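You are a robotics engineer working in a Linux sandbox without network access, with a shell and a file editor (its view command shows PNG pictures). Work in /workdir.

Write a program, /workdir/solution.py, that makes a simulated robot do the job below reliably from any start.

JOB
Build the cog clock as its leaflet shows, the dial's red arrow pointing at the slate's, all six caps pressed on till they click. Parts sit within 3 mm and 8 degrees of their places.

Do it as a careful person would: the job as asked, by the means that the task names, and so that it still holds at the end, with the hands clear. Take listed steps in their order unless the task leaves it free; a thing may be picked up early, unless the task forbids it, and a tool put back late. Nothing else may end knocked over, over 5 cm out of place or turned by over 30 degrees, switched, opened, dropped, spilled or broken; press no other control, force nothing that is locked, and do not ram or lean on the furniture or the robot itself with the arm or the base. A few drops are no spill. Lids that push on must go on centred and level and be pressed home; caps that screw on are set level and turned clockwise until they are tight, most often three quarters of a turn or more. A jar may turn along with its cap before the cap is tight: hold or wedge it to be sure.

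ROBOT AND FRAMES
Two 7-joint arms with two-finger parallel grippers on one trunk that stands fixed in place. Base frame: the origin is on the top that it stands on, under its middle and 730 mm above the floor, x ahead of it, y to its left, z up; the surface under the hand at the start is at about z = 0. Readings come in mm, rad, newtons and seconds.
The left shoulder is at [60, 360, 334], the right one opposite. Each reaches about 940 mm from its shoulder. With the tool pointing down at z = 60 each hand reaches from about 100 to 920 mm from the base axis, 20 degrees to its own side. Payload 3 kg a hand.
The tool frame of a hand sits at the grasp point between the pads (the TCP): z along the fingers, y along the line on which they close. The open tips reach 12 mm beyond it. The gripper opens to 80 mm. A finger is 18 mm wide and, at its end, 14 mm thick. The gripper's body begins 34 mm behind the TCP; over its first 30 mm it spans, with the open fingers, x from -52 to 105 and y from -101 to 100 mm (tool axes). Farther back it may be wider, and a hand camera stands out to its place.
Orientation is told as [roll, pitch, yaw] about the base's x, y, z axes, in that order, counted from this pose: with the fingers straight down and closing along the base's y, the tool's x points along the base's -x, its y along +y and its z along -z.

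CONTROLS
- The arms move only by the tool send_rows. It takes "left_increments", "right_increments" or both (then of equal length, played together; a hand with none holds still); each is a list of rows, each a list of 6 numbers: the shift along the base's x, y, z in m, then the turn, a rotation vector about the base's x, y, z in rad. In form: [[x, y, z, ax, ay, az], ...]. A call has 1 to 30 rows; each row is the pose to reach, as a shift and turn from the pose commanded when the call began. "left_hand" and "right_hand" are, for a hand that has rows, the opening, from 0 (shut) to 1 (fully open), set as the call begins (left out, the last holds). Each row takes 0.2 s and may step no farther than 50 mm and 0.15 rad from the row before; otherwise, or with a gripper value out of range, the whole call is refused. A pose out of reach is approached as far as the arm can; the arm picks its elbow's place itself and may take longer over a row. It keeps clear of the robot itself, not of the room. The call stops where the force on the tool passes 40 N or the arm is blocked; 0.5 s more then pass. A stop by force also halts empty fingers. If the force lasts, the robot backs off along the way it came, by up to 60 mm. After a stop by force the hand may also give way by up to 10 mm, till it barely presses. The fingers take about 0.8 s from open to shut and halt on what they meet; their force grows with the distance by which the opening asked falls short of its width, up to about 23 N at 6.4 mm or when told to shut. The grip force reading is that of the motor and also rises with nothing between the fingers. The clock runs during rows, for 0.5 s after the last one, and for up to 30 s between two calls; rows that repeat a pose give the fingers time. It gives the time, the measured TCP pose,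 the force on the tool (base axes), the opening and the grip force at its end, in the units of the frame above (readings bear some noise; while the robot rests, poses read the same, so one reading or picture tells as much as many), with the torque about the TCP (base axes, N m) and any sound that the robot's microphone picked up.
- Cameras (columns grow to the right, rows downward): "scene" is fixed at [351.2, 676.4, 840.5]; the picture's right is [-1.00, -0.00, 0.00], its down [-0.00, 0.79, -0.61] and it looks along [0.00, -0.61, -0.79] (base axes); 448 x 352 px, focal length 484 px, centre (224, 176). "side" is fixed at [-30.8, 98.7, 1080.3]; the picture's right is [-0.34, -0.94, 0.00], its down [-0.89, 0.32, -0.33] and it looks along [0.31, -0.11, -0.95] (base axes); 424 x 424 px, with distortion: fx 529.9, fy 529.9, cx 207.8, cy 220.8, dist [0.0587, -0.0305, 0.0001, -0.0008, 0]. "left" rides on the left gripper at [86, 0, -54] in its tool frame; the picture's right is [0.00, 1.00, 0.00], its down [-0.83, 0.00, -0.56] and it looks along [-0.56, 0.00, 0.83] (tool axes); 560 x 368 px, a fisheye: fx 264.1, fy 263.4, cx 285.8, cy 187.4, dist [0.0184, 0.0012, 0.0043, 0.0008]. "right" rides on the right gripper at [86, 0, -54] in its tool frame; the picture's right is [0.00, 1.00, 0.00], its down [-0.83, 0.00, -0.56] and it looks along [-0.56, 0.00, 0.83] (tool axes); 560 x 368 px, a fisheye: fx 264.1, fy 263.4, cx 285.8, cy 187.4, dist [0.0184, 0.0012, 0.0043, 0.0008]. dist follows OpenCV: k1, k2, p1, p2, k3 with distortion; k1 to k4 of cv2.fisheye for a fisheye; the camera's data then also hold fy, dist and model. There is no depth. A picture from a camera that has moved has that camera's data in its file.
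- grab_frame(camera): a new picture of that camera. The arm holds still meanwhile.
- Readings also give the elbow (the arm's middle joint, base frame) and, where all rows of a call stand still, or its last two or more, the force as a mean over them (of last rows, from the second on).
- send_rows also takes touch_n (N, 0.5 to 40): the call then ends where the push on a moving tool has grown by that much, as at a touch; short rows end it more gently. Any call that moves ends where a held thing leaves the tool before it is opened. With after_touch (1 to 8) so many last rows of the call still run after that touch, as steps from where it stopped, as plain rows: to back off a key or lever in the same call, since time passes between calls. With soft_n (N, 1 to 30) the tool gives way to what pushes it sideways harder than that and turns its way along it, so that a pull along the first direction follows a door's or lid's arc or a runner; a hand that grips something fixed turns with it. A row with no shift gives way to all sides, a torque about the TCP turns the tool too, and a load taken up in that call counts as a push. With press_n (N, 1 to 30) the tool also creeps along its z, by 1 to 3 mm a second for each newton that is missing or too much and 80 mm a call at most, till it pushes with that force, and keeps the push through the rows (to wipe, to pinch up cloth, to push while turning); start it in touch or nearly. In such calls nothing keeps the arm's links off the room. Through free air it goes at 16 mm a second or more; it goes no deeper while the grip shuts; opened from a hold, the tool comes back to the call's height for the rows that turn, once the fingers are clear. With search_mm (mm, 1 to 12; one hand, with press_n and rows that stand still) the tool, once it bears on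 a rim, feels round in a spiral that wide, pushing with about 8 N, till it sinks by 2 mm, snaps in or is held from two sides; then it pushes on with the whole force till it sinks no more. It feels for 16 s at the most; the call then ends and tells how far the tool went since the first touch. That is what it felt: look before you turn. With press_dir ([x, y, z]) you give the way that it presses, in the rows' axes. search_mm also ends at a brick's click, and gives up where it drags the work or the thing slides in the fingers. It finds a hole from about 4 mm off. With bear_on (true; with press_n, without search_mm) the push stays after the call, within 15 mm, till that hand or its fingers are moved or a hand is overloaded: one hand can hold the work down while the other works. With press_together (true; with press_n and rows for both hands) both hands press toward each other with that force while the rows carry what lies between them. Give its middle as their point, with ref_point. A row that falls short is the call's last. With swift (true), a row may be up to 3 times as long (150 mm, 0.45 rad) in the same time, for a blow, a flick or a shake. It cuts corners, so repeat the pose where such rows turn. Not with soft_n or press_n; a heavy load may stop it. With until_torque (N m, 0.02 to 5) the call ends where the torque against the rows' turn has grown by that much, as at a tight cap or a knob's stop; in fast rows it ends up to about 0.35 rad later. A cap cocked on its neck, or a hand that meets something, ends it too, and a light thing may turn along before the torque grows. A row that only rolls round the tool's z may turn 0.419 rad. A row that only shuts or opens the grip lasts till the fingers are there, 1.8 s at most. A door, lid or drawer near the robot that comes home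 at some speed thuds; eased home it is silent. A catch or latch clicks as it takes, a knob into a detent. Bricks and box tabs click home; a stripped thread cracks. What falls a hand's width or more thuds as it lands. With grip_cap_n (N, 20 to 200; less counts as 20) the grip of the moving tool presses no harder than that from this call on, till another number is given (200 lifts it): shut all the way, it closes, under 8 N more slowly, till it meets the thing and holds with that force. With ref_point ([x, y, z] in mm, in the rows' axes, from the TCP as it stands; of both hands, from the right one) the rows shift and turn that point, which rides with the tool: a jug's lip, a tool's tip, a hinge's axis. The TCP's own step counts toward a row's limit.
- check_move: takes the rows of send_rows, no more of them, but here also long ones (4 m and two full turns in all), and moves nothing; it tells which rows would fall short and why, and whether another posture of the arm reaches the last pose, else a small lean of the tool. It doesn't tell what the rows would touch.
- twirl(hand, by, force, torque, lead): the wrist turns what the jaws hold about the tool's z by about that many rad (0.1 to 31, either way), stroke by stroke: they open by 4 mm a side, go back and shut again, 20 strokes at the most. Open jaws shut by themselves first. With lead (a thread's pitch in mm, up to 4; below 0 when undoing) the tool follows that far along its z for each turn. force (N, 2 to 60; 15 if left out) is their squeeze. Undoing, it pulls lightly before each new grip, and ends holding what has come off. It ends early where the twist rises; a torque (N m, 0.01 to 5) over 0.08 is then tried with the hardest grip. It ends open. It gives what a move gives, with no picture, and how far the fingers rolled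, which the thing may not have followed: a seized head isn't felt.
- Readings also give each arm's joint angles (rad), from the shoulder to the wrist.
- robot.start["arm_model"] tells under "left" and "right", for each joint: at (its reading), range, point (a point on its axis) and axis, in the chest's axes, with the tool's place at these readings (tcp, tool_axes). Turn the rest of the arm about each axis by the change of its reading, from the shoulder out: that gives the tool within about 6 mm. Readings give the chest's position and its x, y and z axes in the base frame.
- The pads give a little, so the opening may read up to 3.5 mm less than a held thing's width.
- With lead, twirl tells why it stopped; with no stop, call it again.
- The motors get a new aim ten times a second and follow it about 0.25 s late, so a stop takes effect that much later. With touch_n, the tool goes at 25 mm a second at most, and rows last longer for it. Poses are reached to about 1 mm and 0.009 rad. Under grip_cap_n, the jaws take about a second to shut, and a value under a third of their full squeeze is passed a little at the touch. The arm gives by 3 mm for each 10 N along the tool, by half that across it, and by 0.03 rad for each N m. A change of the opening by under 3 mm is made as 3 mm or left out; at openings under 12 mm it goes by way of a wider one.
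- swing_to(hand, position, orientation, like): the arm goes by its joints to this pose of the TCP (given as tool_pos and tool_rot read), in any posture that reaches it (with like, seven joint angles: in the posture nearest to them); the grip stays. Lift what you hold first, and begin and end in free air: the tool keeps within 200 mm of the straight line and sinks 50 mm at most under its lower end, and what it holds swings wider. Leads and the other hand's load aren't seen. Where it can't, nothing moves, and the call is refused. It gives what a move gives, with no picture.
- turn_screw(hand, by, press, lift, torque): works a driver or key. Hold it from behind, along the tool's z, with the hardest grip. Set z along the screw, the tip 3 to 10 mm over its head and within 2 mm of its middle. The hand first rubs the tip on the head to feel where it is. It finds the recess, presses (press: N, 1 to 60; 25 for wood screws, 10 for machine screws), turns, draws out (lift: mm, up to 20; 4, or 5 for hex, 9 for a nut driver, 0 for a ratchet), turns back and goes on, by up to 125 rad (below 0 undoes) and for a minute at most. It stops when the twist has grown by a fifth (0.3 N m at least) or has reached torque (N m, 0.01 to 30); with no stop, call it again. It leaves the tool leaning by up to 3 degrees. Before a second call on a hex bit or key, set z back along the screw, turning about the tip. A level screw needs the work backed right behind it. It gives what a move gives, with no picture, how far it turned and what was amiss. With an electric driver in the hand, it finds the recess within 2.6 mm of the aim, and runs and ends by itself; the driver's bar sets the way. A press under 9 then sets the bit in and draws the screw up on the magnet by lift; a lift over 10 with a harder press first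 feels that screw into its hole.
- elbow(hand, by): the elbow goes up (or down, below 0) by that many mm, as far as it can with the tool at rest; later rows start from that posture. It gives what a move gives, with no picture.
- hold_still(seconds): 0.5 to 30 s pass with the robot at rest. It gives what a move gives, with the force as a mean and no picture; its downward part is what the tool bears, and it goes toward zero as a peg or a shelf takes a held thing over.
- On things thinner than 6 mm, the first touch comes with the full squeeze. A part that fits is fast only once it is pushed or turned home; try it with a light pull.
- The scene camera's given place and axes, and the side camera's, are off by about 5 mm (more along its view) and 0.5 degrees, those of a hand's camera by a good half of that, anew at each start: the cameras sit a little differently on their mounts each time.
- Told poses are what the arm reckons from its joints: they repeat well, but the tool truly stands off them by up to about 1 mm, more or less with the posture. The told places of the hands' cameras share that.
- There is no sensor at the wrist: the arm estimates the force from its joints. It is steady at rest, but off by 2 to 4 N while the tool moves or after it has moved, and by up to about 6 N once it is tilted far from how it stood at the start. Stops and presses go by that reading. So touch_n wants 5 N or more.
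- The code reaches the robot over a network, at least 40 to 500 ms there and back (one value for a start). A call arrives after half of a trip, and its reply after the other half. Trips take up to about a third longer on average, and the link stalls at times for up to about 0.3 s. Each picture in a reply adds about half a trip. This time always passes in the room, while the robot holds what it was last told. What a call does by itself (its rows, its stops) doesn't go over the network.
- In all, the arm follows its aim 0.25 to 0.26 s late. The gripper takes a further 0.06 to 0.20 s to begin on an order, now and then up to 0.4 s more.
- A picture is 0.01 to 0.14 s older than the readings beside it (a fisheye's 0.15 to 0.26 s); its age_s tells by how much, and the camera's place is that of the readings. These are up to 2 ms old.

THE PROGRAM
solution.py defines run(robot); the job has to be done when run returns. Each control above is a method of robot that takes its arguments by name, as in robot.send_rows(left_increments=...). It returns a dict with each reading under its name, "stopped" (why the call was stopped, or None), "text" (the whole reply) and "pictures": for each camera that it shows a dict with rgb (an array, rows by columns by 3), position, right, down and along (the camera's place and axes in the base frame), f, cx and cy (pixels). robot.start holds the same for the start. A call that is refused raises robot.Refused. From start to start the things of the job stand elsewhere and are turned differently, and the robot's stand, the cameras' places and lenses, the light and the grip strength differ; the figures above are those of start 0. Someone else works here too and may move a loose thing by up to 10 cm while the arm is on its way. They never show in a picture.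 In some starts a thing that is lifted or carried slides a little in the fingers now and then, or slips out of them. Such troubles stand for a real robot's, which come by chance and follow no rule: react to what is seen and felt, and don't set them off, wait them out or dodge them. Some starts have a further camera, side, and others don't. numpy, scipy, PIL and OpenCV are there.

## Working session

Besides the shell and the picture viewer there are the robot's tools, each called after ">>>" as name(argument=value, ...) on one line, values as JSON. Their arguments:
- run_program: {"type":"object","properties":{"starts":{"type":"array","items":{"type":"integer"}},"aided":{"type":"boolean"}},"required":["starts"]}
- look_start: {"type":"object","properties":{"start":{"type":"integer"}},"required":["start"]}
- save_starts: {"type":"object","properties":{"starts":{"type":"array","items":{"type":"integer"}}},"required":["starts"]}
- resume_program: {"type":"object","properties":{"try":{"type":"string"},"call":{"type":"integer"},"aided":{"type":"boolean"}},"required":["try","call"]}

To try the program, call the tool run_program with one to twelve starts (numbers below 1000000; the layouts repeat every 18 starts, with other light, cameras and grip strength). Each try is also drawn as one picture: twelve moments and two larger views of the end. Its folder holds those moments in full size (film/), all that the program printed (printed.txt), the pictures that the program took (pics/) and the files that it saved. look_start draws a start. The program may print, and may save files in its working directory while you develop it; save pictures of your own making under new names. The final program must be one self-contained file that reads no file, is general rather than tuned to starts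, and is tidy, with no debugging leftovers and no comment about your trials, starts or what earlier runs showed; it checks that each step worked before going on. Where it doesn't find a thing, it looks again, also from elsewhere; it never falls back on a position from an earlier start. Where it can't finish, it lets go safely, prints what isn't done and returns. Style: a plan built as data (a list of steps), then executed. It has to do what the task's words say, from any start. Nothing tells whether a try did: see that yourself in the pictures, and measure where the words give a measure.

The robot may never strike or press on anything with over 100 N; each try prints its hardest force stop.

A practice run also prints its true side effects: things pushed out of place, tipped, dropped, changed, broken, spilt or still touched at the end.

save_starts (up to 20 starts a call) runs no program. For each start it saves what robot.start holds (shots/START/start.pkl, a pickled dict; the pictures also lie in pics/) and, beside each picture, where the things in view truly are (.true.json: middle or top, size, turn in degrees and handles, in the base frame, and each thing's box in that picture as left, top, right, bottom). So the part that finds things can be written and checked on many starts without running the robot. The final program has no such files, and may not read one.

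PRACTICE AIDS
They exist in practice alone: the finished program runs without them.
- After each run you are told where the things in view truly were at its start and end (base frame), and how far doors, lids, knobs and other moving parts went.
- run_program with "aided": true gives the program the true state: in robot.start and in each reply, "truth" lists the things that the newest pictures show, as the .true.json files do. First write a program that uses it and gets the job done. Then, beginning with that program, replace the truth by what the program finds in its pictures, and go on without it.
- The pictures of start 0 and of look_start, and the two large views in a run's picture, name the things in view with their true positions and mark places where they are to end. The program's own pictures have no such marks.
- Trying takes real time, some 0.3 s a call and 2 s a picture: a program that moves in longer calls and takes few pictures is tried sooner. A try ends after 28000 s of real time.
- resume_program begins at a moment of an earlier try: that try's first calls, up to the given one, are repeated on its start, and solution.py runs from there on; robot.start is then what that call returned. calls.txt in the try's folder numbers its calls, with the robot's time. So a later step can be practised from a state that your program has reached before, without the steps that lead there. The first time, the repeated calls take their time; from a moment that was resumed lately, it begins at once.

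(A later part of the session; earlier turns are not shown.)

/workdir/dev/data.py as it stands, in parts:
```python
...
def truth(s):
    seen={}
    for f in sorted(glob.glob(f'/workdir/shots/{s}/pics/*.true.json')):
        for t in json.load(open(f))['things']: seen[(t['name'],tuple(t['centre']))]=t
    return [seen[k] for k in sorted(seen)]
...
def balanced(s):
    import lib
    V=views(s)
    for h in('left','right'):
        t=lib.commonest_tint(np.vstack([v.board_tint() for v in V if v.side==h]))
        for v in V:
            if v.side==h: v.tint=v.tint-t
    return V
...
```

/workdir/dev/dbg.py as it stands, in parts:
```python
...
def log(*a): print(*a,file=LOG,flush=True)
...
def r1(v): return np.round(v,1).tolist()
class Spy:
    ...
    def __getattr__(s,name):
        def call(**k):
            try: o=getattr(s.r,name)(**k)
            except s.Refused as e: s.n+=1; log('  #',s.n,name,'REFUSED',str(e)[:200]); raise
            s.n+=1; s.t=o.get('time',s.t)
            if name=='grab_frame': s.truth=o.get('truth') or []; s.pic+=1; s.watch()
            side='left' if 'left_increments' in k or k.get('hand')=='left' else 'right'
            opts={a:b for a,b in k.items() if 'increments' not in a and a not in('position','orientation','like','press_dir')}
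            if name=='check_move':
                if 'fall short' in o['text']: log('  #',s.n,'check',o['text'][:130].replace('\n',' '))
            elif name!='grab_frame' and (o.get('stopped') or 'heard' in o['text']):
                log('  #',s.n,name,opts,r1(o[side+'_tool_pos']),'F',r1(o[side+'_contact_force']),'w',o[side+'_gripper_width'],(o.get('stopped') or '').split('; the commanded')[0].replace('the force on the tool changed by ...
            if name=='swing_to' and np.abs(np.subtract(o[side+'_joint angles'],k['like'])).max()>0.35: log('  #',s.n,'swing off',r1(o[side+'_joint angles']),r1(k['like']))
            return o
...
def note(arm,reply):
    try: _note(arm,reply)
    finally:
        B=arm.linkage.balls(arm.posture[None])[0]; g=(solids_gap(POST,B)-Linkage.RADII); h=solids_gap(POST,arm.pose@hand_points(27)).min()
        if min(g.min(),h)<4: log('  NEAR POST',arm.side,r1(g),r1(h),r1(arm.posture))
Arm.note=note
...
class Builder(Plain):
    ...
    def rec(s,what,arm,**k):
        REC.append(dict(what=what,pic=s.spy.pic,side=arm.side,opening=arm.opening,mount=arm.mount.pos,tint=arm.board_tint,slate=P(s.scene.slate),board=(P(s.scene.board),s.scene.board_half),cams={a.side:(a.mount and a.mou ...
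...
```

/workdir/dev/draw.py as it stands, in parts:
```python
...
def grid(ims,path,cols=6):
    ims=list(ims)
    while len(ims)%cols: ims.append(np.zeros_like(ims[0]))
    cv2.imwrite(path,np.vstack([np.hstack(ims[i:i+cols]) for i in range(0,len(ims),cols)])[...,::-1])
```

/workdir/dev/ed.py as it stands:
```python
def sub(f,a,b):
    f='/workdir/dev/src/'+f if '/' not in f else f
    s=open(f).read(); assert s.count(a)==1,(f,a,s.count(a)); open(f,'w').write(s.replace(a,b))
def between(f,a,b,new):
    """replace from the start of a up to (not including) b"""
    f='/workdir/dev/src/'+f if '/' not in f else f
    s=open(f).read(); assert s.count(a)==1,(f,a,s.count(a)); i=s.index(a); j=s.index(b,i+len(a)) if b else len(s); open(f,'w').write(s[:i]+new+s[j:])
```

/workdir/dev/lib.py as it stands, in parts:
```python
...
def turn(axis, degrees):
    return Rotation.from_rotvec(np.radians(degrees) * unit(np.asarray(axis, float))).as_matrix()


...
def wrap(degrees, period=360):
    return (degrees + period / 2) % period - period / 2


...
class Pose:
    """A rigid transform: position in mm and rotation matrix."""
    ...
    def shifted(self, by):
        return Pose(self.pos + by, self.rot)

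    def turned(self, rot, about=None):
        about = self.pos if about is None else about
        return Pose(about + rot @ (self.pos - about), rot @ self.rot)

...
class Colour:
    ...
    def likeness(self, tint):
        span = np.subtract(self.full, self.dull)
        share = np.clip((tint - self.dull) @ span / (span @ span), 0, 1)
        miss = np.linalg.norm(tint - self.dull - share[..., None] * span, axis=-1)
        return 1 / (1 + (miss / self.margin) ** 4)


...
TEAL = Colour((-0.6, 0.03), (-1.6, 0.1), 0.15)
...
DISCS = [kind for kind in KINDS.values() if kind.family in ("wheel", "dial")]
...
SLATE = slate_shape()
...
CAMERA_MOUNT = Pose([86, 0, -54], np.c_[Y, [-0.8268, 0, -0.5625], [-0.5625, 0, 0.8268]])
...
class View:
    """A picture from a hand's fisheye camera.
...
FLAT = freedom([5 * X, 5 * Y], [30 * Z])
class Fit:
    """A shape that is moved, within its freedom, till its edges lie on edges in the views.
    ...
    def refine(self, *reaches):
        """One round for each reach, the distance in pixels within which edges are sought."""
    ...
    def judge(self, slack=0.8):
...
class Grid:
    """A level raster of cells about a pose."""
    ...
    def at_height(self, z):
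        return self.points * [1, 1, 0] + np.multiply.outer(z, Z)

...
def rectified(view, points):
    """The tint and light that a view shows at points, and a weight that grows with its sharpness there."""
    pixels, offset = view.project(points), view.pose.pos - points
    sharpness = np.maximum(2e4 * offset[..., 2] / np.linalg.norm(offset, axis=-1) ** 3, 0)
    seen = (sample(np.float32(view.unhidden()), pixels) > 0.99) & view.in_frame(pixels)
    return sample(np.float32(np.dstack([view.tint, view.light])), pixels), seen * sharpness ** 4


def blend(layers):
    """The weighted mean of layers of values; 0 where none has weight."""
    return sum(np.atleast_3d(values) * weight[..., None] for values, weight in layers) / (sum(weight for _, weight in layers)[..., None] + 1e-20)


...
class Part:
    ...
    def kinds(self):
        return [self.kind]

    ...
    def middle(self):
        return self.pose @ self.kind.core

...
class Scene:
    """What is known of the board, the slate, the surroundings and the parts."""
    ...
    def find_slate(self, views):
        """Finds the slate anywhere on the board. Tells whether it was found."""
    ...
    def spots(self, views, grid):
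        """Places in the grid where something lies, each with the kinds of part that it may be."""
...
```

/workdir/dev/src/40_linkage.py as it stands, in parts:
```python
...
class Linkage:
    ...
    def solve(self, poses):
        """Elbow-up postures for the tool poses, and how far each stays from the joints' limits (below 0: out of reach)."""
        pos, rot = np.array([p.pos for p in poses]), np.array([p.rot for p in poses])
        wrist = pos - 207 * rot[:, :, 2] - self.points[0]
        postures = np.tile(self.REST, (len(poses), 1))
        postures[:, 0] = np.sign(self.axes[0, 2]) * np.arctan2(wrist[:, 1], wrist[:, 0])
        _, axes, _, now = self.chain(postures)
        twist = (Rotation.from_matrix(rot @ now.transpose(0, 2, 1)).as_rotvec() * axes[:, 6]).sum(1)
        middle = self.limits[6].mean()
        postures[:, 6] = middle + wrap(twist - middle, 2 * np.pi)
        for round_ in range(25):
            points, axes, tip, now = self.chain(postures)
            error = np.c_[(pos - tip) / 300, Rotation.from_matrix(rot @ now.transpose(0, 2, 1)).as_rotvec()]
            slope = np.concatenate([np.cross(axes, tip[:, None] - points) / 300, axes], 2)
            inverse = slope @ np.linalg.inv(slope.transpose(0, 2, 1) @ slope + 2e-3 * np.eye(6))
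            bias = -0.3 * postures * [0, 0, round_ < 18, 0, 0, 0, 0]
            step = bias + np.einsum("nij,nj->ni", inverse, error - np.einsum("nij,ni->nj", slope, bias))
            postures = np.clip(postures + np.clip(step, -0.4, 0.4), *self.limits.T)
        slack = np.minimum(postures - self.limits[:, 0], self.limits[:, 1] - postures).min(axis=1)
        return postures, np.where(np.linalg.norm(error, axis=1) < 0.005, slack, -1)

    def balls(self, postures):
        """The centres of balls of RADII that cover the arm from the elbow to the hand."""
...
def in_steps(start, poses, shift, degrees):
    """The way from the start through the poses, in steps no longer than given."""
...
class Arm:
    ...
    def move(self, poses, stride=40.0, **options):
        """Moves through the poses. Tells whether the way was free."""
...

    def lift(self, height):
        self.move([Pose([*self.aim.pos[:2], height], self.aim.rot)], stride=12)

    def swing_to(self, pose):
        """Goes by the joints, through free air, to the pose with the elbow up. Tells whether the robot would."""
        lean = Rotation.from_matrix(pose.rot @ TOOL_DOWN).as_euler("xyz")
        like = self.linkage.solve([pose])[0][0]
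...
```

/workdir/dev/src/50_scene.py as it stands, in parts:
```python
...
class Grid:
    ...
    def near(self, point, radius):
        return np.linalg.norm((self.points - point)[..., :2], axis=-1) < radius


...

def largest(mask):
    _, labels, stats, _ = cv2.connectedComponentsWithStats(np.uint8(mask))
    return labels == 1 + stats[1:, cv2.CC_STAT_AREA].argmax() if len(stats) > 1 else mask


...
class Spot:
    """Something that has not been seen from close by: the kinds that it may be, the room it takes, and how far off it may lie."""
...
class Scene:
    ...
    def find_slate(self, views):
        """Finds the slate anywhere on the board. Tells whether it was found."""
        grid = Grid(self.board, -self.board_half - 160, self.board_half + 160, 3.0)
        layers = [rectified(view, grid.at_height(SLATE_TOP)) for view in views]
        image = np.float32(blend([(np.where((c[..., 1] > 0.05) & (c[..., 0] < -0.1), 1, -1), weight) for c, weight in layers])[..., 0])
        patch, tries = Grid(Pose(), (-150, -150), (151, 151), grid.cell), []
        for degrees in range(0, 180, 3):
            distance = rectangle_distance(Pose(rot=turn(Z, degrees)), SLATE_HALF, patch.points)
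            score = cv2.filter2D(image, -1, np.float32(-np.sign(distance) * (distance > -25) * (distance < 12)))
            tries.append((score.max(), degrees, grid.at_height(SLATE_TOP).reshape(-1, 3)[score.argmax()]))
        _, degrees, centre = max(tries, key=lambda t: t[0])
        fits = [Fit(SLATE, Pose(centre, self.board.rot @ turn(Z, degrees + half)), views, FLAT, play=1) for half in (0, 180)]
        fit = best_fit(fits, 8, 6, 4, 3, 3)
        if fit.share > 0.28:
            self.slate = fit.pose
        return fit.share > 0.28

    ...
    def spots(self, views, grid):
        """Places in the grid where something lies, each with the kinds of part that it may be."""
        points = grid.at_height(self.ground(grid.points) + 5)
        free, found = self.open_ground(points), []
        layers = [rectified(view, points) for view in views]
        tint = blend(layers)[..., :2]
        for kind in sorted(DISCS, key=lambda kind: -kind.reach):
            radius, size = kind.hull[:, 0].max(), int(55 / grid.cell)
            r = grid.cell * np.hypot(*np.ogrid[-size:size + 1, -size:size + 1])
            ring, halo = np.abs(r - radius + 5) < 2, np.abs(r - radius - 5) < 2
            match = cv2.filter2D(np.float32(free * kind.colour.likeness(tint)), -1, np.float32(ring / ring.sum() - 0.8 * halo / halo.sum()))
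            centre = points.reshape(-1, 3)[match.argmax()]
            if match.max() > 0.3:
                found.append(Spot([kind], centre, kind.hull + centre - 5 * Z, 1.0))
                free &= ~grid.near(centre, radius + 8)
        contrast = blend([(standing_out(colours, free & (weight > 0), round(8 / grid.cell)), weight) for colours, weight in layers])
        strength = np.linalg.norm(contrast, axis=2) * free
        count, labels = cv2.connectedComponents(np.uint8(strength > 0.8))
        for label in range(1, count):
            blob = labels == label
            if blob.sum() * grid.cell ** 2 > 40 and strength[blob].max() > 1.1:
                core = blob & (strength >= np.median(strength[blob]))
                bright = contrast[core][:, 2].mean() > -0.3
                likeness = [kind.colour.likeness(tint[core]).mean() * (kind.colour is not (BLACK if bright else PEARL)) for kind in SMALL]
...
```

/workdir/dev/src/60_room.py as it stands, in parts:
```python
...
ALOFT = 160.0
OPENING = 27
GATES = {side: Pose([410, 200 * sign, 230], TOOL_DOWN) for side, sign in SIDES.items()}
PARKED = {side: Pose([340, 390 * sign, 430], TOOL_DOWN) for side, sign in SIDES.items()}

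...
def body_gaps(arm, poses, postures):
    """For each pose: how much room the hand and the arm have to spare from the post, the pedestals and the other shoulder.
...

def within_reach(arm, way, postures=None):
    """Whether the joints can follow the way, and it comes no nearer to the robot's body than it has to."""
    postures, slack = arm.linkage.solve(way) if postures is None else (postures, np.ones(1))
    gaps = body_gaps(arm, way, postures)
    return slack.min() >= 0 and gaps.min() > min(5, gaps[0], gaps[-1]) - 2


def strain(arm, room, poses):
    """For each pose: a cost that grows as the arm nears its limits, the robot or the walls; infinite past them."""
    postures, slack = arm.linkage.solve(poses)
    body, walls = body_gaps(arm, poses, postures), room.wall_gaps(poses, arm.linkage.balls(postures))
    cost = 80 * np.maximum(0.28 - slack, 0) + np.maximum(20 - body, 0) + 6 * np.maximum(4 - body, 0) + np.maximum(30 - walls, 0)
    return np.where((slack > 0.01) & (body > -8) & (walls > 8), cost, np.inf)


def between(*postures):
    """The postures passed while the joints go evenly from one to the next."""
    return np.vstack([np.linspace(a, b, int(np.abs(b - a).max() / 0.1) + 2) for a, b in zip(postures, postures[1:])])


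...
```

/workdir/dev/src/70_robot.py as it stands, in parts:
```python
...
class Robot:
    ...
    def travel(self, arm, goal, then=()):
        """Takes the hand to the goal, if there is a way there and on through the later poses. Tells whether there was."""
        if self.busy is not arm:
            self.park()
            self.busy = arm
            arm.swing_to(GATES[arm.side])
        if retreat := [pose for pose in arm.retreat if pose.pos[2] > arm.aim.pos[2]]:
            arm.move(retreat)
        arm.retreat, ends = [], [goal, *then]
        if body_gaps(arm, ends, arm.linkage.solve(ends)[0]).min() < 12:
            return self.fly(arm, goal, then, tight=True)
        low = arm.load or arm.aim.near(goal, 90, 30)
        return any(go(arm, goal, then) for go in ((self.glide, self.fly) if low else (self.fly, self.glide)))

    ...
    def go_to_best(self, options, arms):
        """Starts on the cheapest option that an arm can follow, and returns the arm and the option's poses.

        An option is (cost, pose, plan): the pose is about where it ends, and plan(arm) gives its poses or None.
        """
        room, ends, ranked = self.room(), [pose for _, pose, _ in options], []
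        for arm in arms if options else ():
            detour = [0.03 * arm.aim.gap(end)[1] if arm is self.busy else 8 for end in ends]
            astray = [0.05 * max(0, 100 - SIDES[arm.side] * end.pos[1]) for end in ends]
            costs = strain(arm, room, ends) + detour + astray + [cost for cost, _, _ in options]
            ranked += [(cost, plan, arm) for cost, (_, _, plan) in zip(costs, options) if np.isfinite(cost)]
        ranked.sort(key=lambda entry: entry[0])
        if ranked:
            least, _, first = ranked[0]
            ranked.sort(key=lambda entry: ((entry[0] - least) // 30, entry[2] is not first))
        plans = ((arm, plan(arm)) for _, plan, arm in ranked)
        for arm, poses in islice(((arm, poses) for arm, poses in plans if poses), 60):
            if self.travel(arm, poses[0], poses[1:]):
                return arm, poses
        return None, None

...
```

>>> run_program(starts=[4], aided=true)

```text
start 4: the program ran to its end; ended at 104 s after 113 calls; force stops 0; side effects: none; picture: runs/024_start4/film.png
truly, at the start (base frame, mm): slate plaque middle [424.0, -15.0, 52.0], turned -100.0 degrees; big brass wheel middle [493.0, 294.0, 18.0], turned 175.0 degrees; copper wheel middle [386.0, 161.0, 18.0], turned -175.0 degrees; short spacer middle [190.0, 311.0, 17.0], turned 49.0 degrees; big steel wheel middle [508.0, -352.0, 18.0], turned -54.0 degrees; teal wheel middle [443.0, -216.0, 18.0], turned -47.0 degrees; short spacer middle [279.0, 168.0, 17.0], turned -156.0 degrees; small brass wheel middle [387.0, 231.0, 18.0], turned -173.0 degrees; middle spacer middle [274.0, 406.0, 10.0], turned -87.0 degrees; tall spacer middle [162.0, 208.0, 15.0], turned 131.0 degrees; clock dial middle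 [323.0, -334.0, 18.0], turned -69.0 degrees; hour hand middle [220.0, -25.0, 17.0], turned -13.0 degrees; minute hand middle [139.0, -246.0, 5.0], turned 73.0 degrees; pearl cap middle [96.0, 170.0, 6.0], turned 20.0 degrees; pearl cap middle [207.0, -147.0, 18.0], turned 13.0 degrees; pearl cap middle [61.0, 244.0, 6.0], turned 16.0 degrees
truly, at the end (base frame, mm): slate plaque middle [424.0, -15.0, 52.0], turned -100.0 degrees; big brass wheel middle [493.0, 294.0, 18.0], turned 175.0 degrees; copper wheel middle [386.0, 161.0, 18.0], turned -175.0 degrees; short spacer middle [190.0, 311.0, 17.0], turned 49.0 degrees; big steel wheel middle [508.0, -352.0, 18.0], turned -54.0 degrees; teal wheel middle [443.0, -216.0, 18.0], turned -47.0 degrees; short spacer middle [279.0, 168.0, 17.0], turned -156.0 degrees; small brass wheel middle [387.0, 231.0, 18.0], turned -173.0 degrees; middle spacer middle [274.0, 406.0, 10.0], turned -87.0 degrees; tall spacer middle [162.0, 208.0, 15.0], turned 131.0 degrees; clock dial middle [323.0, -334.0, 18.0], turned -69.0 degrees; hour hand middle [220.0, -25.0, 17.0], turned -13.0 degrees; minute hand middle [139.0, -246.0, 5.0], turned 73.0 degrees; pearl cap middle [96.0, 170.0, 6.0], turned 20.0 degrees; pearl cap middle [207.0, -147.0, 18.0], turned 13.0 degrees; pearl cap middle [61.0, 244.0, 6.0], turned 16.0 degrees
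```

```bash
cd /workdir; cat runs/024_start4/log.txt | cut -c1-330
```

```text
0 0 2.80/2.80:0.03 2.84/2.84:0.03 2.88/2.88:0.03 2.93/2.93:0.03 2.97/2.97:0.03 3.01/3.01:-0.01 3.04/3.03:-0.59 3.04/3.03:-0.98
   back [ 1.52 -0.41 -1.2   2.76 -0.67  0.64  0.91]
-90 0 2.80/2.80:-0.03 2.84/2.84:-0.03 2.88/2.88:-0.03 2.92/2.92:-0.02 2.96/2.96:-0.02 3.00/3.00:-0.01 3.04/3.04:0.30 3.04/3.03:0.86 3.04/3.03:1.14
   back [-0.8  -0.63  1.38  2.73  0.94  0.8  -1.79]
60 12 2.77/2.77:0.04 2.80/2.81:0.03 2.84/2.84:0.02 2.88/2.88:0.01 2.91/2.91:0.01 2.95/2.94:-0.00 2.98/2.98:-0.01 3.01/3.02:-0.02 3.04/3.03:0.25 3.04/3.03:0.69 3.04/3.03:0.98
   back [-0.9  -0.58  1.35  2.7   1.04  0.95  0.67]
-50 45 2.27/2.27:0.02 2.63/2.64:0.13 2.68/2.68:0.15 2.72/2.72:0.17 2.76/2.76:0.20 2.80/2.80:0.22 2.83/2.83:0.25 2.86/2.86:0.28 2.89/2.89:0.31 2.80/2.81:0.24 2.63/2.63:0.15 2.43/2.42:0.09
   back [ 0.5   0.31  0.05  2.27 -0.25  1.33 -0.16]
170 12 2.91/2.91:-0.05 2.95/2.95:-0.05 2.98/2.98:-0.04 3.02/3.02:-0.00 3.04/3.03:-0.35 3.04/3.03:-0.67 3.04/3.03:-0.91
   back [ 1.41 -0.66 -1.11  2.82 -1.06  0.72 -2.12]
```

```bash
cd /workdir; L=runs/023_start4/log.txt; sed -n '2,3p;1699,1713p;1737,1740p' $L | cut -c1-180; sed -n '/STEP 2100/,/STEP 2397/p' $L | grep stock; ls runs/023_start4/pics | sed -n '5,14p' | tr '\n' ' '
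```

```text
 stock 33 19 slate [423.0, -14.4, 24.0] -99.4
 examine 46 p10 [509.5, -353.2, 17.0] 10 -> ('big steel wheel', [507.0, -349.6, 18.0], 'e[-1.0, 2.4, 0.0] tilt 0/0 ey 0.5') 2s
 aside 1855 [387.2, 444.4, 10.0] tilt 0
 examine 1866 p32 [387.2, 444.4, 10.0] 12 -> ('middle spacer', [386.5, 444.8, 10.0], 'e[-0.4, 0.8, 0.0] tilt 0/0 ey 0.0') 1s
 take 1875 middle spacer 96 ('left', 15.1, 'hub', [0.2, -0.0, 4.7], 'tilt', 0, 'yaw', -77, 'j', [0.2, -0.0, 2.9]) p33 sh0.70 d[-0.2, 0.1] 0s
  # 1878 send_rows {} [504.1, 271.6, 129.7] F [1.9, -2.3, -0.7] w 0.0 the held thing left the tool 
  TROUBLE the middle spacer slipped out of the fingers
 examine 1891 p35 [504.0, 271.8, 22.1] 40 -> None 5s
 stock 1944 15 slate [423.4, -14.1, 24.0] -99.4
 examine 1962 p46 [484.6, 320.7, 17.0] 10 -> ('middle spacer', [486.1, 319.2, 22.0], 'e[-0.8, 1.2, 0.0] tilt 0/0 ey 0.0') 1s
 take 1971 middle spacer 96 ('left', 16.0, 'hub', [0.0, 0.0, 4.1], 'tilt', 0, 'yaw', -111, 'j', [0.3, 0.0, 2.6]) p47 sh0.65 d[0.4, 0.1] 0s
  load 1976 p48 firm sh0.56 net51 d[-2.2, -0.1, -0.0] r[-0.0, -0.0] e[0.3, -0.2, -0.8] tilt 0/0 ey 0.0 | -14
  slate sh0.87 d[-0.3, -0.7, 0.9] yaw -99.3 tilt 0.4
  entry 1980 True nudge,brink 0 [-0.5, 0.1] at [-0.7, -0.3] depth 5.3 left
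  seated 1984 0.1 
  slate sh0.89 d[-1.0, 0.6, 0.8] yaw -99.4 tilt 0.5
  confirm 1985 p49 sh0.67 d[0.0, 0.1, -0.6] dyaw 0.0 e[-1.6, 0.9, -0.0] tilt 0/0 ey 0.0
STEP 2100 teal wheel right t 1510 cpu 608
 stock 2153 12 slate [423.0, -13.6, 24.0] -99.3
 stock 2210 12 slate [423.0, -13.6, 24.0] -99.3
 examine 2229 p84 [232.2, 299.7, 17.0] 10 -> ('cap', [234.0, 298.6, 18.0], 'tilt 0') 2s
 stock 2153 12 slate [423.0, -13.6, 24.0] -99.3
 stock 2210 12 slate [423.0, -13.6, 24.0] -99.3
000_scene.json 000_scene.png 000_side.json 000_side.png 010_left.json 010_left.png 013_left.json 013_left.png 017_left.json 017_left.png 
```

```bash
cd /workdir/dev; cat > t_stock.py <<'EOF'
from t_reach import *
import glob,cv2
def files(d): return sorted((f[:-4] for f in glob.glob(f'{d}/pics/*.png') if '/000_' not in f),key=lambda f:int(f.split('/')[-1].split('_')[0]))
def load(d,nums,rec=None):
    R=pickle.load(open(d+'/rec.pkl','rb')); cams=R[-1]['cams']; F=files(d); V=[]
    for n in nums:
        f=F[n-1]; side=f.split('_')[-1]; p=data.pic(f); v=View(p,80,Pose(cams[side][0],CAMERA_MOUNT.rot)); v.tint-=cams[side][1]; v.rgb=p['rgb']; V.append(v)
    return V
if __name__=='__main__':
    d='/workdir/runs/023_start4'; V=load(d,range(1,9)); sc=Scene(V); sc.find_slate(V); print([f.split('/')[-1] for f in files(d)[:10]])
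    for nums in (range(1,9),range(65,74)):
        V=load(d,nums); grid=Grid(sc.board,sc.table_low,sc.table_high,2.0); print([ (s.kinds[0].name[:9],*s.middle[:2].round()) for s in sc.spots(V,grid) if s.kinds[0] in DISCS or s.middle[0]>400])
        pts=grid.at_height(17); t=blend([rectified(v,pts) for v in V])[...,:2]; r=np.linalg.norm(pts[...,:2]-[442,-215],axis=2); ring=np.abs(r-21.5)<2
        print(np.round(100*np.percentile(t[ring],[10,50,90],axis=0)).tolist(),TEAL.likeness(t[ring]).mean(),TEAL.likeness(t[np.abs(r-31.5)<2]).mean())
EOF
timeout 300 python t_stock.py
```

```text
['010_left', '013_left', '017_left', '020_left', '029_right', '032_right', '036_right', '039_right', '047_right', '055_right']
[('dial', 321.0, -338.0), ('big brass', 492.0, 295.0), ('big steel', 510.0, -353.0), ('copper wh', 385.0, 160.0), ('teal whee', 443.0, -216.0), ('small bra', 383.0, 230.0)]
[[-77.0, 1.0], [-69.0, 2.0], [-56.0, 2.0]] 0.9882184608062673 0.00438650928367558
[('dial', 321.0, -338.0), ('big steel', 550.0, -403.0), ('copper wh', 385.0, 160.0), ('teal whee', 443.0, -216.0), ('small bra', 383.0, 230.0), ('cap', 515.0, -18.0), ('cap', 516.0, 196.0), ('cap', 522.0, 363.0), ('cap', 534.0, -185.0), ('cap', 529.0, -231.0), ('cap', 531.0, 120.0), ('cap', 531.0, 175.0), ('cap', 557.0, -230.0), ('cap', 584.0, 396.0), ('cap', 556.0, 396.0), ('short spa', 589.0, -382.0)]
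[[-77.0, 1.0], [-69.0, 2.0], [-54.0, 2.0]] 0.9782657776473641 0.004426834282622846
```

```bash
cd /workdir/dev; cat > /tmp/a.py <<'EOF'
import sys; sys.path.insert(0,'/workdir/dev')
from t_stock import *
d='/workdir/runs/023_start4'; R=pickle.load(open(d+'/rec.pkl','rb'))
for r in R:
    if r['what']=='examine' and 80<r['pic']<106: print(r['pic'],r['kinds'],r['middle'])
V=load(d,range(1,10)); sc=Scene(V); sc.find_slate(V); print(sc.leaflet.pos,sc.leaflet_span,sc.table_low,sc.table_high)
print([f.split('/')[-1] for f in files(d)[63:84]])
for nums in (range(1,10),range(74,83)):
    V=load(d,nums); grid=Grid(sc.board,sc.table_low,sc.table_high,2.0); print([ (s.kinds[0].name[:9],*s.middle[:2].round()) for s in sc.spots(V,grid) if s.kinds[0] in DISCS or s.middle[0]>400])
EOF
timeout 300 python /tmp/a.py
```

```text
84 ['teal wheel', 'cap'] [232. 300.  17.]
86 ['teal wheel', 'cap'] [ 95. 170.   5.]
88 ['teal wheel', 'copper wheel'] [381. 160.  17.]
90 ['teal wheel', 'small brass wheel'] [383. 230.  17.]
92 ['teal wheel', 'cap'] [ 58. 245.   5.]
94 ['teal wheel', 'short spacer', 'hour hand', 'minute hand'] [220. -32.  17.]
96 ['teal wheel', 'cap'] [ 205. -148.   17.]
98 ['teal wheel', 'cap'] [ 172. -198.    5.]
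100 ['teal wheel', 'cap'] [ 258. -253.   17.]
102 ['teal wheel', 'short spacer', 'hour hand', 'minute hand'] [ 152. -251.    5.]
104 ['teal wheel', 'big steel wheel'] [ 441. -216.   17.]
[551.  -0.   0.] (-205.0, 212.0) [-424. -595.] [383. 590.]
['2166_left', '2172_left', '2178_left', '2183_left', '2187_left', '2197_right', '2203_right', '2208_right', '2214_right', '2219_right', '2230_left', '2236_left', '2241_left', '2245_left', '2255_right', '2261_right', '2266_right', '2272_right', '2277_right', '2289_left', '2296_left']
[('dial', 321.0, -338.0), ('big brass', 492.0, 295.0), ('big steel', 507.0, -347.0), ('copper wh', 385.0, 160.0), ('teal whee', 443.0, -216.0), ('small bra', 383.0, 230.0)]
[('dial', 323.0, -338.0), ('big steel', 550.0, -403.0), ('copper wh', 381.0, 160.0), ('teal whee', 443.0, -216.0), ('small bra', 383.0, 230.0), ('cap', 516.0, -55.0), ('cap', 514.0, -16.0), ('cap', 521.0, 367.0), ('cap', 535.0, -186.0), ('cap', 530.0, 118.0), ('cap', 533.0, 176.0), ('cap', 562.0, -229.0), ('cap', 583.0, 397.0), ('cap', 555.0, 397.0), ('cap', 588.0, -254.0), ('short spa', 589.0, -382.0)]
```

```bash
cd /workdir/dev; cat > /tmp/e.py <<'EOF'
from ed import *
between('50_scene.py','        fits = [Fit(SLATE, Pose(centre','        if fit.share > 0.28','''        poses = [Pose(centre, self.board.rot @ turn(Z, degrees + half)) for half in (0, 180)]
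        pose = max(poses, key=lambda pose: arrow_redness(pose, views) + (self.slate is not None and pose.near(self.slate, 300, 90)))
        fit = Fit(SLATE, pose, views, FLAT, play=1).refine(8, 6, 4, 3, 3).judge()
''')
sub('50_scene.py','def largest(mask):','''def arrow_redness(slate, views):
    """How red the views show the reddest spot about where the arrow of a slate at this pose would be."""
    points = Grid(slate, (-14, 58), (15, 80), 1.0).points
    return cv2.blur(np.float32(blend([rectified(view, points) for view in views])[..., 0]), (5, 5)).max()


def largest(mask):''')
between('50_scene.py','        for kind in sorted(DISCS, key=lambda kind: -kind.reach):','        contrast = blend','''        wanted = [kind for kind in DISCS if all(part.kind is not kind for part in self.seated)]
        for kind in sorted(wanted, key=lambda kind: -rim_match(kind, tint, free, grid.cell).max()):
            match = rim_match(kind, tint, free, grid.cell)
            centre = points.reshape(-1, 3)[match.argmax()]
            if match.max() > 0.3:
                found.append(Spot([kind], centre, kind.hull + centre - 5 * Z, 1.0))
                free &= ~grid.near(centre, kind.reach + 8)
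''')
sub('50_scene.py','def arrow_redness(','''def rim_match(kind, tint, usable, cell):
    """For each cell of a raster: how well the rim of a wheel or dial around it shows, with none of its colour beyond."""
    size = int(55 / cell)
    r = cell * np.hypot(*np.ogrid[-size:size + 1, -size:size + 1]) - kind.reach
    ring, halo = np.abs(r + 5) < 2, np.abs(r - 5) < 2
    return cv2.filter2D(np.float32(usable * kind.colour.likeness(tint)), -1, np.float32(ring / ring.sum() - 0.8 * halo / halo.sum()))


def arrow_redness(''')
# keep off the joints' limits
between('60_room.py','def within_reach(','def strain(','''def within_reach(arm, way, postures=None):
    """Whether the joints can follow the way, and it comes no nearer to their limits or the robot's body than it has to.

    With its elbow joint at the limit, the arm would swing the elbow far out to get on.
    """
    postures, slack = arm.linkage.solve(way) if postures is None else (postures, arm.linkage.slack(postures))
    gaps = body_gaps(arm, way, postures)
    return slack.min() >= np.clip(slack[0] - 0.003, 0, SLACK) and gaps.min() > min(5, gaps[0], gaps[-1]) - 2


''')
sub('60_room.py','(slack > 0.01) &','(slack > SLACK) &')
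sub('60_room.py','OPENING = 27\n','OPENING = 27\nSLACK = 0.02\n')
sub('40_linkage.py','''        slack = np.minimum(postures - self.limits[:, 0], self.limits[:, 1] - postures).min(axis=1)
        return postures, np.where(np.linalg.norm(error, axis=1) < 0.005, slack, -1)
''','''        return postures, np.where(np.linalg.norm(error, axis=1) < 0.005, self.slack(postures), -1)

    def slack(self, postures):
        return np.minimum(postures - self.limits[:, 0], self.limits[:, 1] - postures).min(axis=1)
''')
sub('40_linkage.py','''    def lift(self, height):
        self.move([Pose([*self.aim.pos[:2], height], self.aim.rot)], stride=12)
''','''    def lift(self, height):
        """Raises the hand to the height, or as near to it as the joints go freely."""
        way = in_steps(self.aim, [Pose([*self.aim.pos[:2], height], self.aim.rot)], 2, 90)
        if free := way and list(compress(way, np.cumprod(self.linkage.solve(way)[1] > 0.005))):
            self.move(free[-1:], stride=12)
''')
sub('70_robot.py','''        arm.retreat, ends = [], [goal, *then]
        if body_gaps''','''        arm.retreat, ends = [], [goal, *then]
        if body_gaps''')
sub('70_robot.py','''        for arm, poses in islice(((arm, poses) for arm, poses in plans if poses), 60):
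''','''        sound = ((arm, poses) for arm, poses in plans if poses and np.isfinite(strain(arm, room, [*poses, poses[-1].shifted(25 * Z)])).all())
        for arm, poses in islice(sound, 60):
''')
sub('60_room.py','cost = 80 * np.maximum(0.28 - slack, 0)','cost = 120 * np.maximum(0.28 - slack, 0)')
sub('/workdir/dev/dbg.py',"""        if min(g.min(),h)<4:""","""        q,sl=arm.linkage.solve([arm.pose]); d=np.linalg.norm(arm.linkage.balls(q)[0][:2].mean(0)-B[:2].mean(0))
        if d>70 and reply.get('time',0)>7 and abs(d-getattr(arm,'dev',0))>25: log('  ELBOW',arm.side,round(d),r1(arm.pose.pos),r1(arm.posture))
        if d<=70 or abs(d-getattr(arm,'dev',0))>25: arm.dev=d
        if min(g.min(),h)<4:""")
sub('/workdir/dev/dbg.py',"""if 'fall short' in o['text']: log('  #',s.n,'check',o['text'][:130].replace('\\n',' '))""","""if 'fall short' in o['text']: log('  #',s.n,'check',o['text'][o['text'].index('(row'):][:90].replace('\\n',' '))""")
EOF
PYTHONPATH=/workdir/dev python /tmp/e.py && cd .. && python dev/build.py dev/dbg.py && cd dev && cat > t_flip.py <<'EOF'
from t_stock import *
def one(a):
    V=data.balanced(a) if isinstance(a,int) else load(a,range(1,10)); s=a if isinstance(a,int) else int(a.split('start')[1])%18
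    sc=Scene(V); ok=sc.find_slate(V); T=data.truth(s); t=[t for t in T if 'slate' in t['name']][0]
    grid=Grid(sc.board,sc.table_low,sc.table_high,2.0); sp=[p for p in sc.spots(V,grid) if p.kinds[0] in DISCS]
    bad=[p.kinds[0].name for p in sp if not any(p.kinds[0].name in u['name'] and np.linalg.norm(p.middle[:2]-u['centre'][:2])<10 for u in T)]
    return f"{s} {ok} dy{wrap(sc.slate.yaw-t['yaw']):.1f} red {arrow_redness(sc.slate,V):.2f}/{arrow_redness(sc.slate.turned(turn(Z,180)),V):.2f} n{len(sp)} {bad or ''}"
if __name__=='__main__':
    from multiprocessing import Pool
    print(' | '.join(Pool(2).imap(one,list(range(18))+['/workdir/runs/023_start9','/workdir/runs/023_start4'])))
EOF
time timeout 550 python t_flip.py
```

```text
0 True dy0.1 red 0.74/-0.08 n6  | 1 True dy0.1 red 0.70/-0.09 n6  | 2 True dy-0.0 red 0.69/-0.09 n6  | 3 True dy-0.0 red 0.75/-0.08 n6  | 4 True dy0.6 red 0.72/-0.09 n6  | 5 True dy-0.1 red 0.65/-0.08 n6  | 6 True dy0.0 red 0.72/-0.10 n6  | 7 True dy0.3 red 0.68/-0.09 n6  | 8 True dy0.2 red 0.73/-0.09 n6  | 9 True dy-0.0 red 0.72/-0.09 n6  | 10 True dy0.2 red 0.78/-0.09 n6  | 11 True dy0.2 red 0.70/-0.09 n6  | 12 True dy-0.2 red 0.69/-0.09 n6  | 13 True dy-0.2 red 0.77/-0.09 n6  | 14 True dy0.1 red 0.72/-0.09 n6  | 15 True dy-0.3 red 0.78/-0.09 n6  | 16 True dy0.3 red 0.73/-0.09 n6  | 17 True dy0.0 red 0.71/-0.10 n6  | 9 True dy0.0 red 0.74/-0.09 n6  | 4 True dy0.6 red 0.74/-0.09 n6 
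real	0m55.170s
user	1m41.555s
sys	0m5.005s
```

>>> run_program(starts=[4,9], aided=true)

```text
start 4: the program ran to its end; ended at 1558 s after 1019 calls; force stops 0; side effects: none; picture: runs/025_start4/film.png
truly, at the start (base frame, mm): slate plaque middle [424.0, -15.0, 52.0], turned -100.0 degrees; big brass wheel middle [493.0, 294.0, 18.0], turned 175.0 degrees; copper wheel middle [386.0, 161.0, 18.0], turned -175.0 degrees; short spacer middle [190.0, 311.0, 17.0], turned 49.0 degrees; big steel wheel middle [508.0, -352.0, 18.0], turned -54.0 degrees; teal wheel middle [443.0, -216.0, 18.0], turned -47.0 degrees; short spacer middle [279.0, 168.0, 17.0], turned -156.0 degrees; small brass wheel middle [387.0, 231.0, 18.0], turned -173.0 degrees; middle spacer middle [274.0, 406.0, 10.0], turned -87.0 degrees; tall spacer middle [162.0, 208.0, 15.0], turned 131.0 degrees; clock dial middle [323.0, -334.0, 18.0], turned -69.0 degrees; hour hand middle [220.0, -25.0, 17.0], turned -13.0 degrees; minute hand middle [139.0, -246.0, 5.0], turned 73.0 degrees; pearl cap middle [96.0, 170.0, 6.0], turned 20.0 degrees; pearl cap middle [207.0, -147.0, 18.0], turned 13.0 degrees; pearl cap middle [61.0, 244.0, 6.0], turned 16.0 degrees
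truly, at the end (base frame, mm): slate plaque middle [424.0, -14.0, 52.0], turned -100.0 degrees; big brass wheel middle [464.0, 44.0, 30.0], turned -99.0 degrees; copper wheel middle [413.0, 65.0, 40.0], turned -171.0 degrees; short spacer middle [427.0, -94.0, 29.0], turned -14.0 degrees; big steel wheel middle [380.0, -69.0, 30.0], turned -29.0 degrees; teal wheel middle [427.0, -94.0, 40.0], turned -100.0 degrees; short spacer middle [413.0, 65.0, 29.0], turned -99.0 degrees; small brass wheel middle [467.0, -72.0, 50.0], turned -100.0 degrees; middle spacer middle [467.0, -72.0, 34.0], turned -110.0 degrees; tall spacer middle [424.0, -14.0, 39.0], turned 139.0 degrees; clock dial middle [423.0, -14.0, 60.0], turned -100.0 degrees; hour hand middle [431.0, -6.0, 71.0], turned -43.0 degrees; minute hand middle [429.0, -30.0, 80.0], turned -160.0 degrees; pearl cap middle [427.0, -94.0, 52.0], turned 37.0 degrees; pearl cap middle [464.0, 44.0, 42.0], turned 34.0 degrees; pearl cap middle [424.0, -14.0, 91.0], turned -3.0 degrees
big brass wheel: the big brass wheel slipped out of the fingers
The clock is built.

start 9: the program ran to its end; ended at 1475 s after 981 calls; force stops 1, the hardest at 40 N; side effects: none; picture: runs/025_start9/film.png
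truly, at the start (base frame, mm): slate plaque middle [315.0, 0.0, 52.0], turned -90.0 degrees; big brass wheel middle [330.0, 300.0, 18.0], turned -123.0 degrees; copper wheel middle [402.0, 171.0, 18.0], turned -103.0 degrees; short spacer middle [153.0, 156.0, 17.0], turned -19.0 degrees; big steel wheel middle [457.0, -331.0, 18.0], turned -93.0 degrees; teal wheel middle [427.0, -235.0, 18.0], turned -17.0 degrees; short spacer middle [158.0, 200.0, 17.0], turned -77.0 degrees; small brass wheel middle [315.0, 190.0, 18.0], turned -90.0 degrees; middle spacer middle [131.0, 248.0, 10.0], turned -68.0 degrees; tall spacer middle [103.0, 168.0, 15.0], turned 104.0 degrees; clock dial middle [259.0, -278.0, 18.0], turned 155.0 degrees; hour hand middle [112.0, 46.0, 5.0], turned -128.0 degrees; minute hand middle [173.0, -52.0, 17.0], turned -167.0 degrees; pearl cap middle [63.0, 159.0, 6.0], turned -140.0 degrees; pearl cap middle [187.0, -144.0, 18.0], turned 114.0 degrees; pearl cap middle [-29.0, 111.0, 6.0], turned -106.0 degrees
truly, at the end (base frame, mm): slate plaque middle [315.0, 1.0, 52.0], turned -90.0 degrees; big brass wheel middle [345.0, 65.0, 30.0], turned -150.0 degrees; copper wheel middle [291.0, 77.0, 40.0], turned -90.0 degrees; short spacer middle [291.0, 77.0, 29.0], turned 178.0 degrees; big steel wheel middle [281.0, -61.0, 30.0], turned -18.0 degrees; teal wheel middle [332.0, -77.0, 40.0], turned 0.0 degrees; short spacer middle [332.0, -77.0, 29.0], turned -78.0 degrees; small brass wheel middle [367.0, -49.0, 50.0], turned -89.0 degrees; middle spacer middle [367.0, -49.0, 34.0], turned -62.0 degrees; tall spacer middle [315.0, 1.0, 39.0], turned 102.0 degrees; clock dial middle [259.0, -278.0, 18.0], turned 155.0 degrees; hour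 hand middle [112.0, 46.0, 5.0], turned -128.0 degrees; minute hand middle [173.0, -52.0, 17.0], turned -167.0 degrees; pearl cap middle [291.0, 77.0, 52.0], turned -164.0 degrees; pearl cap middle [281.0, -61.0, 42.0], turned 117.0 degrees; pearl cap middle [480.0, 181.0, 8.0], turned -47.0 degrees
big steel wheel: the big steel wheel slipped out of the fingers
copper wheel: the copper wheel is no longer where it was
cap: the cap slipped out of the fingers
Stopping: no hand can get at the cap.
Not done: the cap on the upper right pin.
Not done: the dial on the centre pin.
Not done: the hour hand on the centre pin.
Not done: the minute hand on the centre pin.
Not done: the cap on the centre pin.
```

```bash
cd /workdir; cat > dev/brief.py <<'EOF'
import sys,re
# brief.py run [from-call]: the log without the routine lines
for d in sys.argv[1].split(','):
    lo=int(sys.argv[2]) if len(sys.argv)>2 else 0; n=0; checks=0; print('==',d)
    for l in open(f'/workdir/runs/{d}/log.txt'):
        m=re.match(r'\s*(?:# |STEP |[a-z]+ |MOVED )(\d+)',l); n=int(m.group(1)) if m else n
        if n<lo: continue
        w=l.split()
        if w[0]=='#' and w[2]=='check': checks+=1; continue
        if w[0]=='slate' and float(w[1][2:])>0.4: continue
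        if w[0]=='load' and 'SLID' not in l and float(w[4][2:])>0.3: continue
        if w[0]=='entry' and w[2]=='True': continue
        if w[0]=='#' and 'touch' in l.split(' w ')[-1] : continue
        if w[0]=='#' and 'snap' in l: continue
        if w[0]=='seated' and abs(float(w[2]))<1.5: continue
        if w[0]=='confirm' and float(w[3][2:])>0.3: continue
        if not lo:
            if w[0]=='examine' and 'None' not in l and 'tilt 0' in l: continue
            if w[0]=='take' and 'None' not in l and w[-1]<'4s' and len(w[-1])<3 and not checks: continue
            if w[0]=='STEP': print(f"[{w[1]} {' '.join(w[2:-4])}]",end=' '); continue
        print((f'({checks} checks)' if checks else '')+re.sub(r"[',]",'',l.rstrip())[:170]); checks=0
EOF
python dev/brief.py 025_start4; python dev/brief.py 025_start9
```

```text
== 025_start4
[4 big steel wheel lower right]  stock 33 20 slate [423.1 -14.4 24.0] -99.4
[66 big brass wheel upper left]   # 96 send_rows {} [497.1 261.3 87.1] F [-0.6 -0.8 -0.1] w 0.0 the held thing left the tool
  TROUBLE the big brass wheel slipped out of the fingers
[131 tall spacer centre] [177 middle spacer upper right] [221 short spacer left] [272 short spacer right]  take 287 short spacer 96 None  0s
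 take 299 short spacer 2530 (left 14.7 hub [-5.7 -0.0 9.7] tilt 53 yaw -23 j [0.2 -0.2 2.9]) p41 sh0.71 d[-0.6 0.5] 14s
 aside 304 [289.1 223.0 17.1] tilt 1
  confirm 333 p46 sh0.30 d[-0.0 0.1 0.9] dyaw 0.0 e[0.4 -0.1 1.6] tilt 0/0 ey 0.0
[333 teal wheel right] [379 copper wheel left] [421 small brass wheel upper right]   entry 454 False nudgebrink 0 [-0.3 -0.0] at [-0.9 -0.0] depth 3.1 left
[465 cap lower right]   seated 509 1.6
[517 cap upper left] [554 cap left]   seated 604 1.6
[612 cap right] [671 cap upper right]  examine 692 p84 [162.3 -203.4 5.0] 10 -> (cap [169.9 -197.5 6.0] tilt 180) 1s
 take 692 cap 0 None  0s
 take 709 cap 1250 (right 14.7 hub [-6.0 -0.0 12.9] tilt 46 yaw 14 j [0.2 0.1 2.8]) p85 sh0.71 d[-0.4 -0.3] 7s
 aside 717 [290.7 -196.1 21.0] tilt 101
 examine 728 p87 [290.7 -196.1 21.0] 12 -> (cap [297.1 -194.0 20.0] tilt 90) 1s
 take 728 cap 0 None  0s
 aside 747 [290.7 -216.0 19.0] tilt 7
  seated 776 3.2
[784 dial centre] [819 hour hand centre]   load 841 p100 firm sh0.29 net-11 d[0.9 -0.1 0.1] r[0.0 -0.4] e[0.5 3.3 2.2] tilt 0/1 ey 1.7 | -11
  seated 847 2.4
  confirm 848 p101 sh0.27 d[-0.1 0.1 -0.4] dyaw -0.9 e[-0.5 1.3 -0.2] tilt 1/0 ey 0.2
[856 minute hand centre]  take 876 minute hand 88 None  0s
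 take 889 minute hand 2499 (right 13.4 hub [-5.8 -0.0 10.0] tilt 40 yaw 49 j [0.1 0.1 3.0]) p105 sh0.73 d[-0.8 0.2] 10s
 aside 896 [290.6 -256.6 16.5] tilt 0
[929 cap centre]  take 949 cap 96 None  0s
(2 checks) take 964 cap 3960 (left 14.7 hub [-5.5 0.0 8.6] tilt 53 yaw -49 j [0.2 0.2 2.9]) p113 sh0.84 d[-0.3 -0.2] 14s
 aside 971 [288.7 223.7 18.1] tilt 1
  seated 1005 2.0
END 1019 p118 t 1558 cpu 149
== 025_start9
[4 big steel wheel lower right]  stock 33 17 slate [314.8 0.5 24.0] -90.0
  # 57 send_rows {} [316.2 -87.2 89.5] F [-0.4 0.3 -0.6] w 0.0 the held thing left the tool
  TROUBLE the big steel wheel slipped out of the fingers
 examine 69 p13 [316.3 -87.2 30.3] 40 -> (big steel wheel [356.2 -126.1 28.0] e[0.2 -0.1 0.0] tilt 15/17 ey 0.4) 12s
[92 big brass wheel upper left] [134 tall spacer centre] [182 middle spacer upper right]  take 207 middle spacer 77 None  1s
 take 219 middle spacer 1575 (right 14.8 hub [5.7 -0.0 17.1] tilt 22 yaw 143 j [0.6 0.2 2.1]) p29 sh0.63 d[0.8 -0.3] 12s
 aside 225 [279.5 271.6 22.0] tilt 0
[269 short spacer left]  examine 284 p36 [112.8 43.9 5.0] 10 -> (hour hand [119.9 40.2 4.5] e[-0.6 1.0 -0.5] tilt 180/180 ey -103.3) 5s
[320 short spacer right] [367 teal wheel right] [406 copper wheel left]   pre-grasp p54 sh0.35 d[0.1 -0.1]
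  TROUBLE the copper wheel is no longer where it was
  load 454 p58 firm sh0.25 net-34 d[-1.7 -0.0 -0.1] r[0.0 0.0] e[-0.4 1.0 -0.5] tilt 0/0 ey -0.2 | -19
  entry 459 False nudgebrink 0 [0.1 0.1] at [0.2 0.3] depth 1.1 left
  load 461 p59 firm sh0.29 net-14 d[-0.1 -0.0 -0.0] r[-0.0 0.4] e[0.3 1.0 -0.1] tilt 0/0 ey -0.7 | -22
[470 small brass wheel upper right]   ELBOW left 97 [313.8 194.0 30.4] [0.9 0.3 -0.1 2.8 2.0 0.2 -2.5]
[511 cap lower right]   seated 546 1.5
[554 cap upper left] (2 checks) take 577 cap 96 None  0s
(2 checks) take 592 cap 3855 (right 15.1 hub [-6.5 -0.0 10.3] tilt 46 yaw -21 j [0.2 0.4 3.0]) p73 sh0.73 d[0.1 0.0] 13s
 aside 599 [340.1 -188.6 18.0] tilt 0
[637 cap left] (2 checks) take 660 cap 96 None  1s
(2 checks) take 675 cap 3840 (left 14.8 hub [-3.2 -0.0 11.7] tilt 40 yaw -21 j [0.1 0.3 3.0]) p81 sh0.70 d[-0.3 -0.2] 12s
 aside 682 [280.4 210.9 18.0] tilt 0
[725 cap right]  take 742 cap 96 None  0s
(2 checks) take 757 cap 3960 (left 14.8 hub [-6.5 0.0 8.9] tilt 53 yaw 155 j [0.3 -0.0 2.9]) p89 sh0.59 d[-0.1 -0.6] 22s
  # 761 swing_to {hand: left} [393.7 196.9 213.3] F [1.2 0.8 -0.3] w 0.0 the held thing left the tool [heard: thud]
  # 761 swing off [0.5 -0.3 -0.0 2.7 0.0 0.8 0.2] [0.9 -0.1 -0.0 2.7 -1.0 1.1 -0.5]
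  TROUBLE the cap slipped out of the fingers
 examine 776 p91 [399.0 195.4 21.9] 40 -> None 2s
(4 checks) take 796 cap 96 None  0s
(2 checks) take 811 cap 3960 (left 15.1 hub [-3.3 0.0 12.0] tilt 40 yaw -145 j [0.2 0.0 2.9]) p94 sh0.79 d[-0.0 -0.2] 13s
  # 814 swing_to REFUSED it found no way there; nothing moved
  # 816 swing_to REFUSED it found no way there; nothing moved
  # 818 swing_to REFUSED it found no way there; nothing moved
  # 820 swing_to REFUSED it found no way there; nothing moved
  # 822 swing_to REFUSED it found no way there; nothing moved
  # 824 swing_to REFUSED it found no way there; nothing moved
  # 826 swing_to REFUSED it found no way there; nothing moved
  # 828 swing_to REFUSED it found no way there; nothing moved
  # 830 swing_to REFUSED it found no way there; nothing moved
  # 832 swing_to REFUSED it found no way there; nothing moved
  # 834 swing_to REFUSED it found no way there; nothing moved
  # 836 swing_to REFUSED it found no way there; nothing moved
  # 838 swing_to REFUSED it found no way there; nothing moved
  # 840 swing_to REFUSED it found no way there; nothing moved
  # 842 swing_to REFUSED it found no way there; nothing moved
  # 844 swing_to REFUSED it found no way there; nothing moved
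  # 846 swing_to REFUSED it found no way there; nothing moved
  # 848 swing_to REFUSED it found no way there; nothing moved
  # 850 swing_to REFUSED it found no way there; nothing moved
  # 852 swing_to REFUSED it found no way there; nothing moved
  # 854 swing_to REFUSED it found no way there; nothing moved
  # 856 swing_to REFUSED it found no way there; nothing moved
 aside 865 [319.5 271.5 18.0] tilt 0
  seated 898 1.7
[907 cap upper right]  stock 960 6 slate [319.4 1.3 24.0] -90.0
 examine 975 p110 [478.3 179.6 5.0] 10 -> (cap [479.5 181.3 8.9] e[-0.5 0.3 0.9] tilt 87/90 ey 0.0) 2s
 take 975 cap 0 None  0s
 take 975 cap 0 None  1s
FAILED no hand can get at the cap
END 981 p110 t 1474 cpu 189
```

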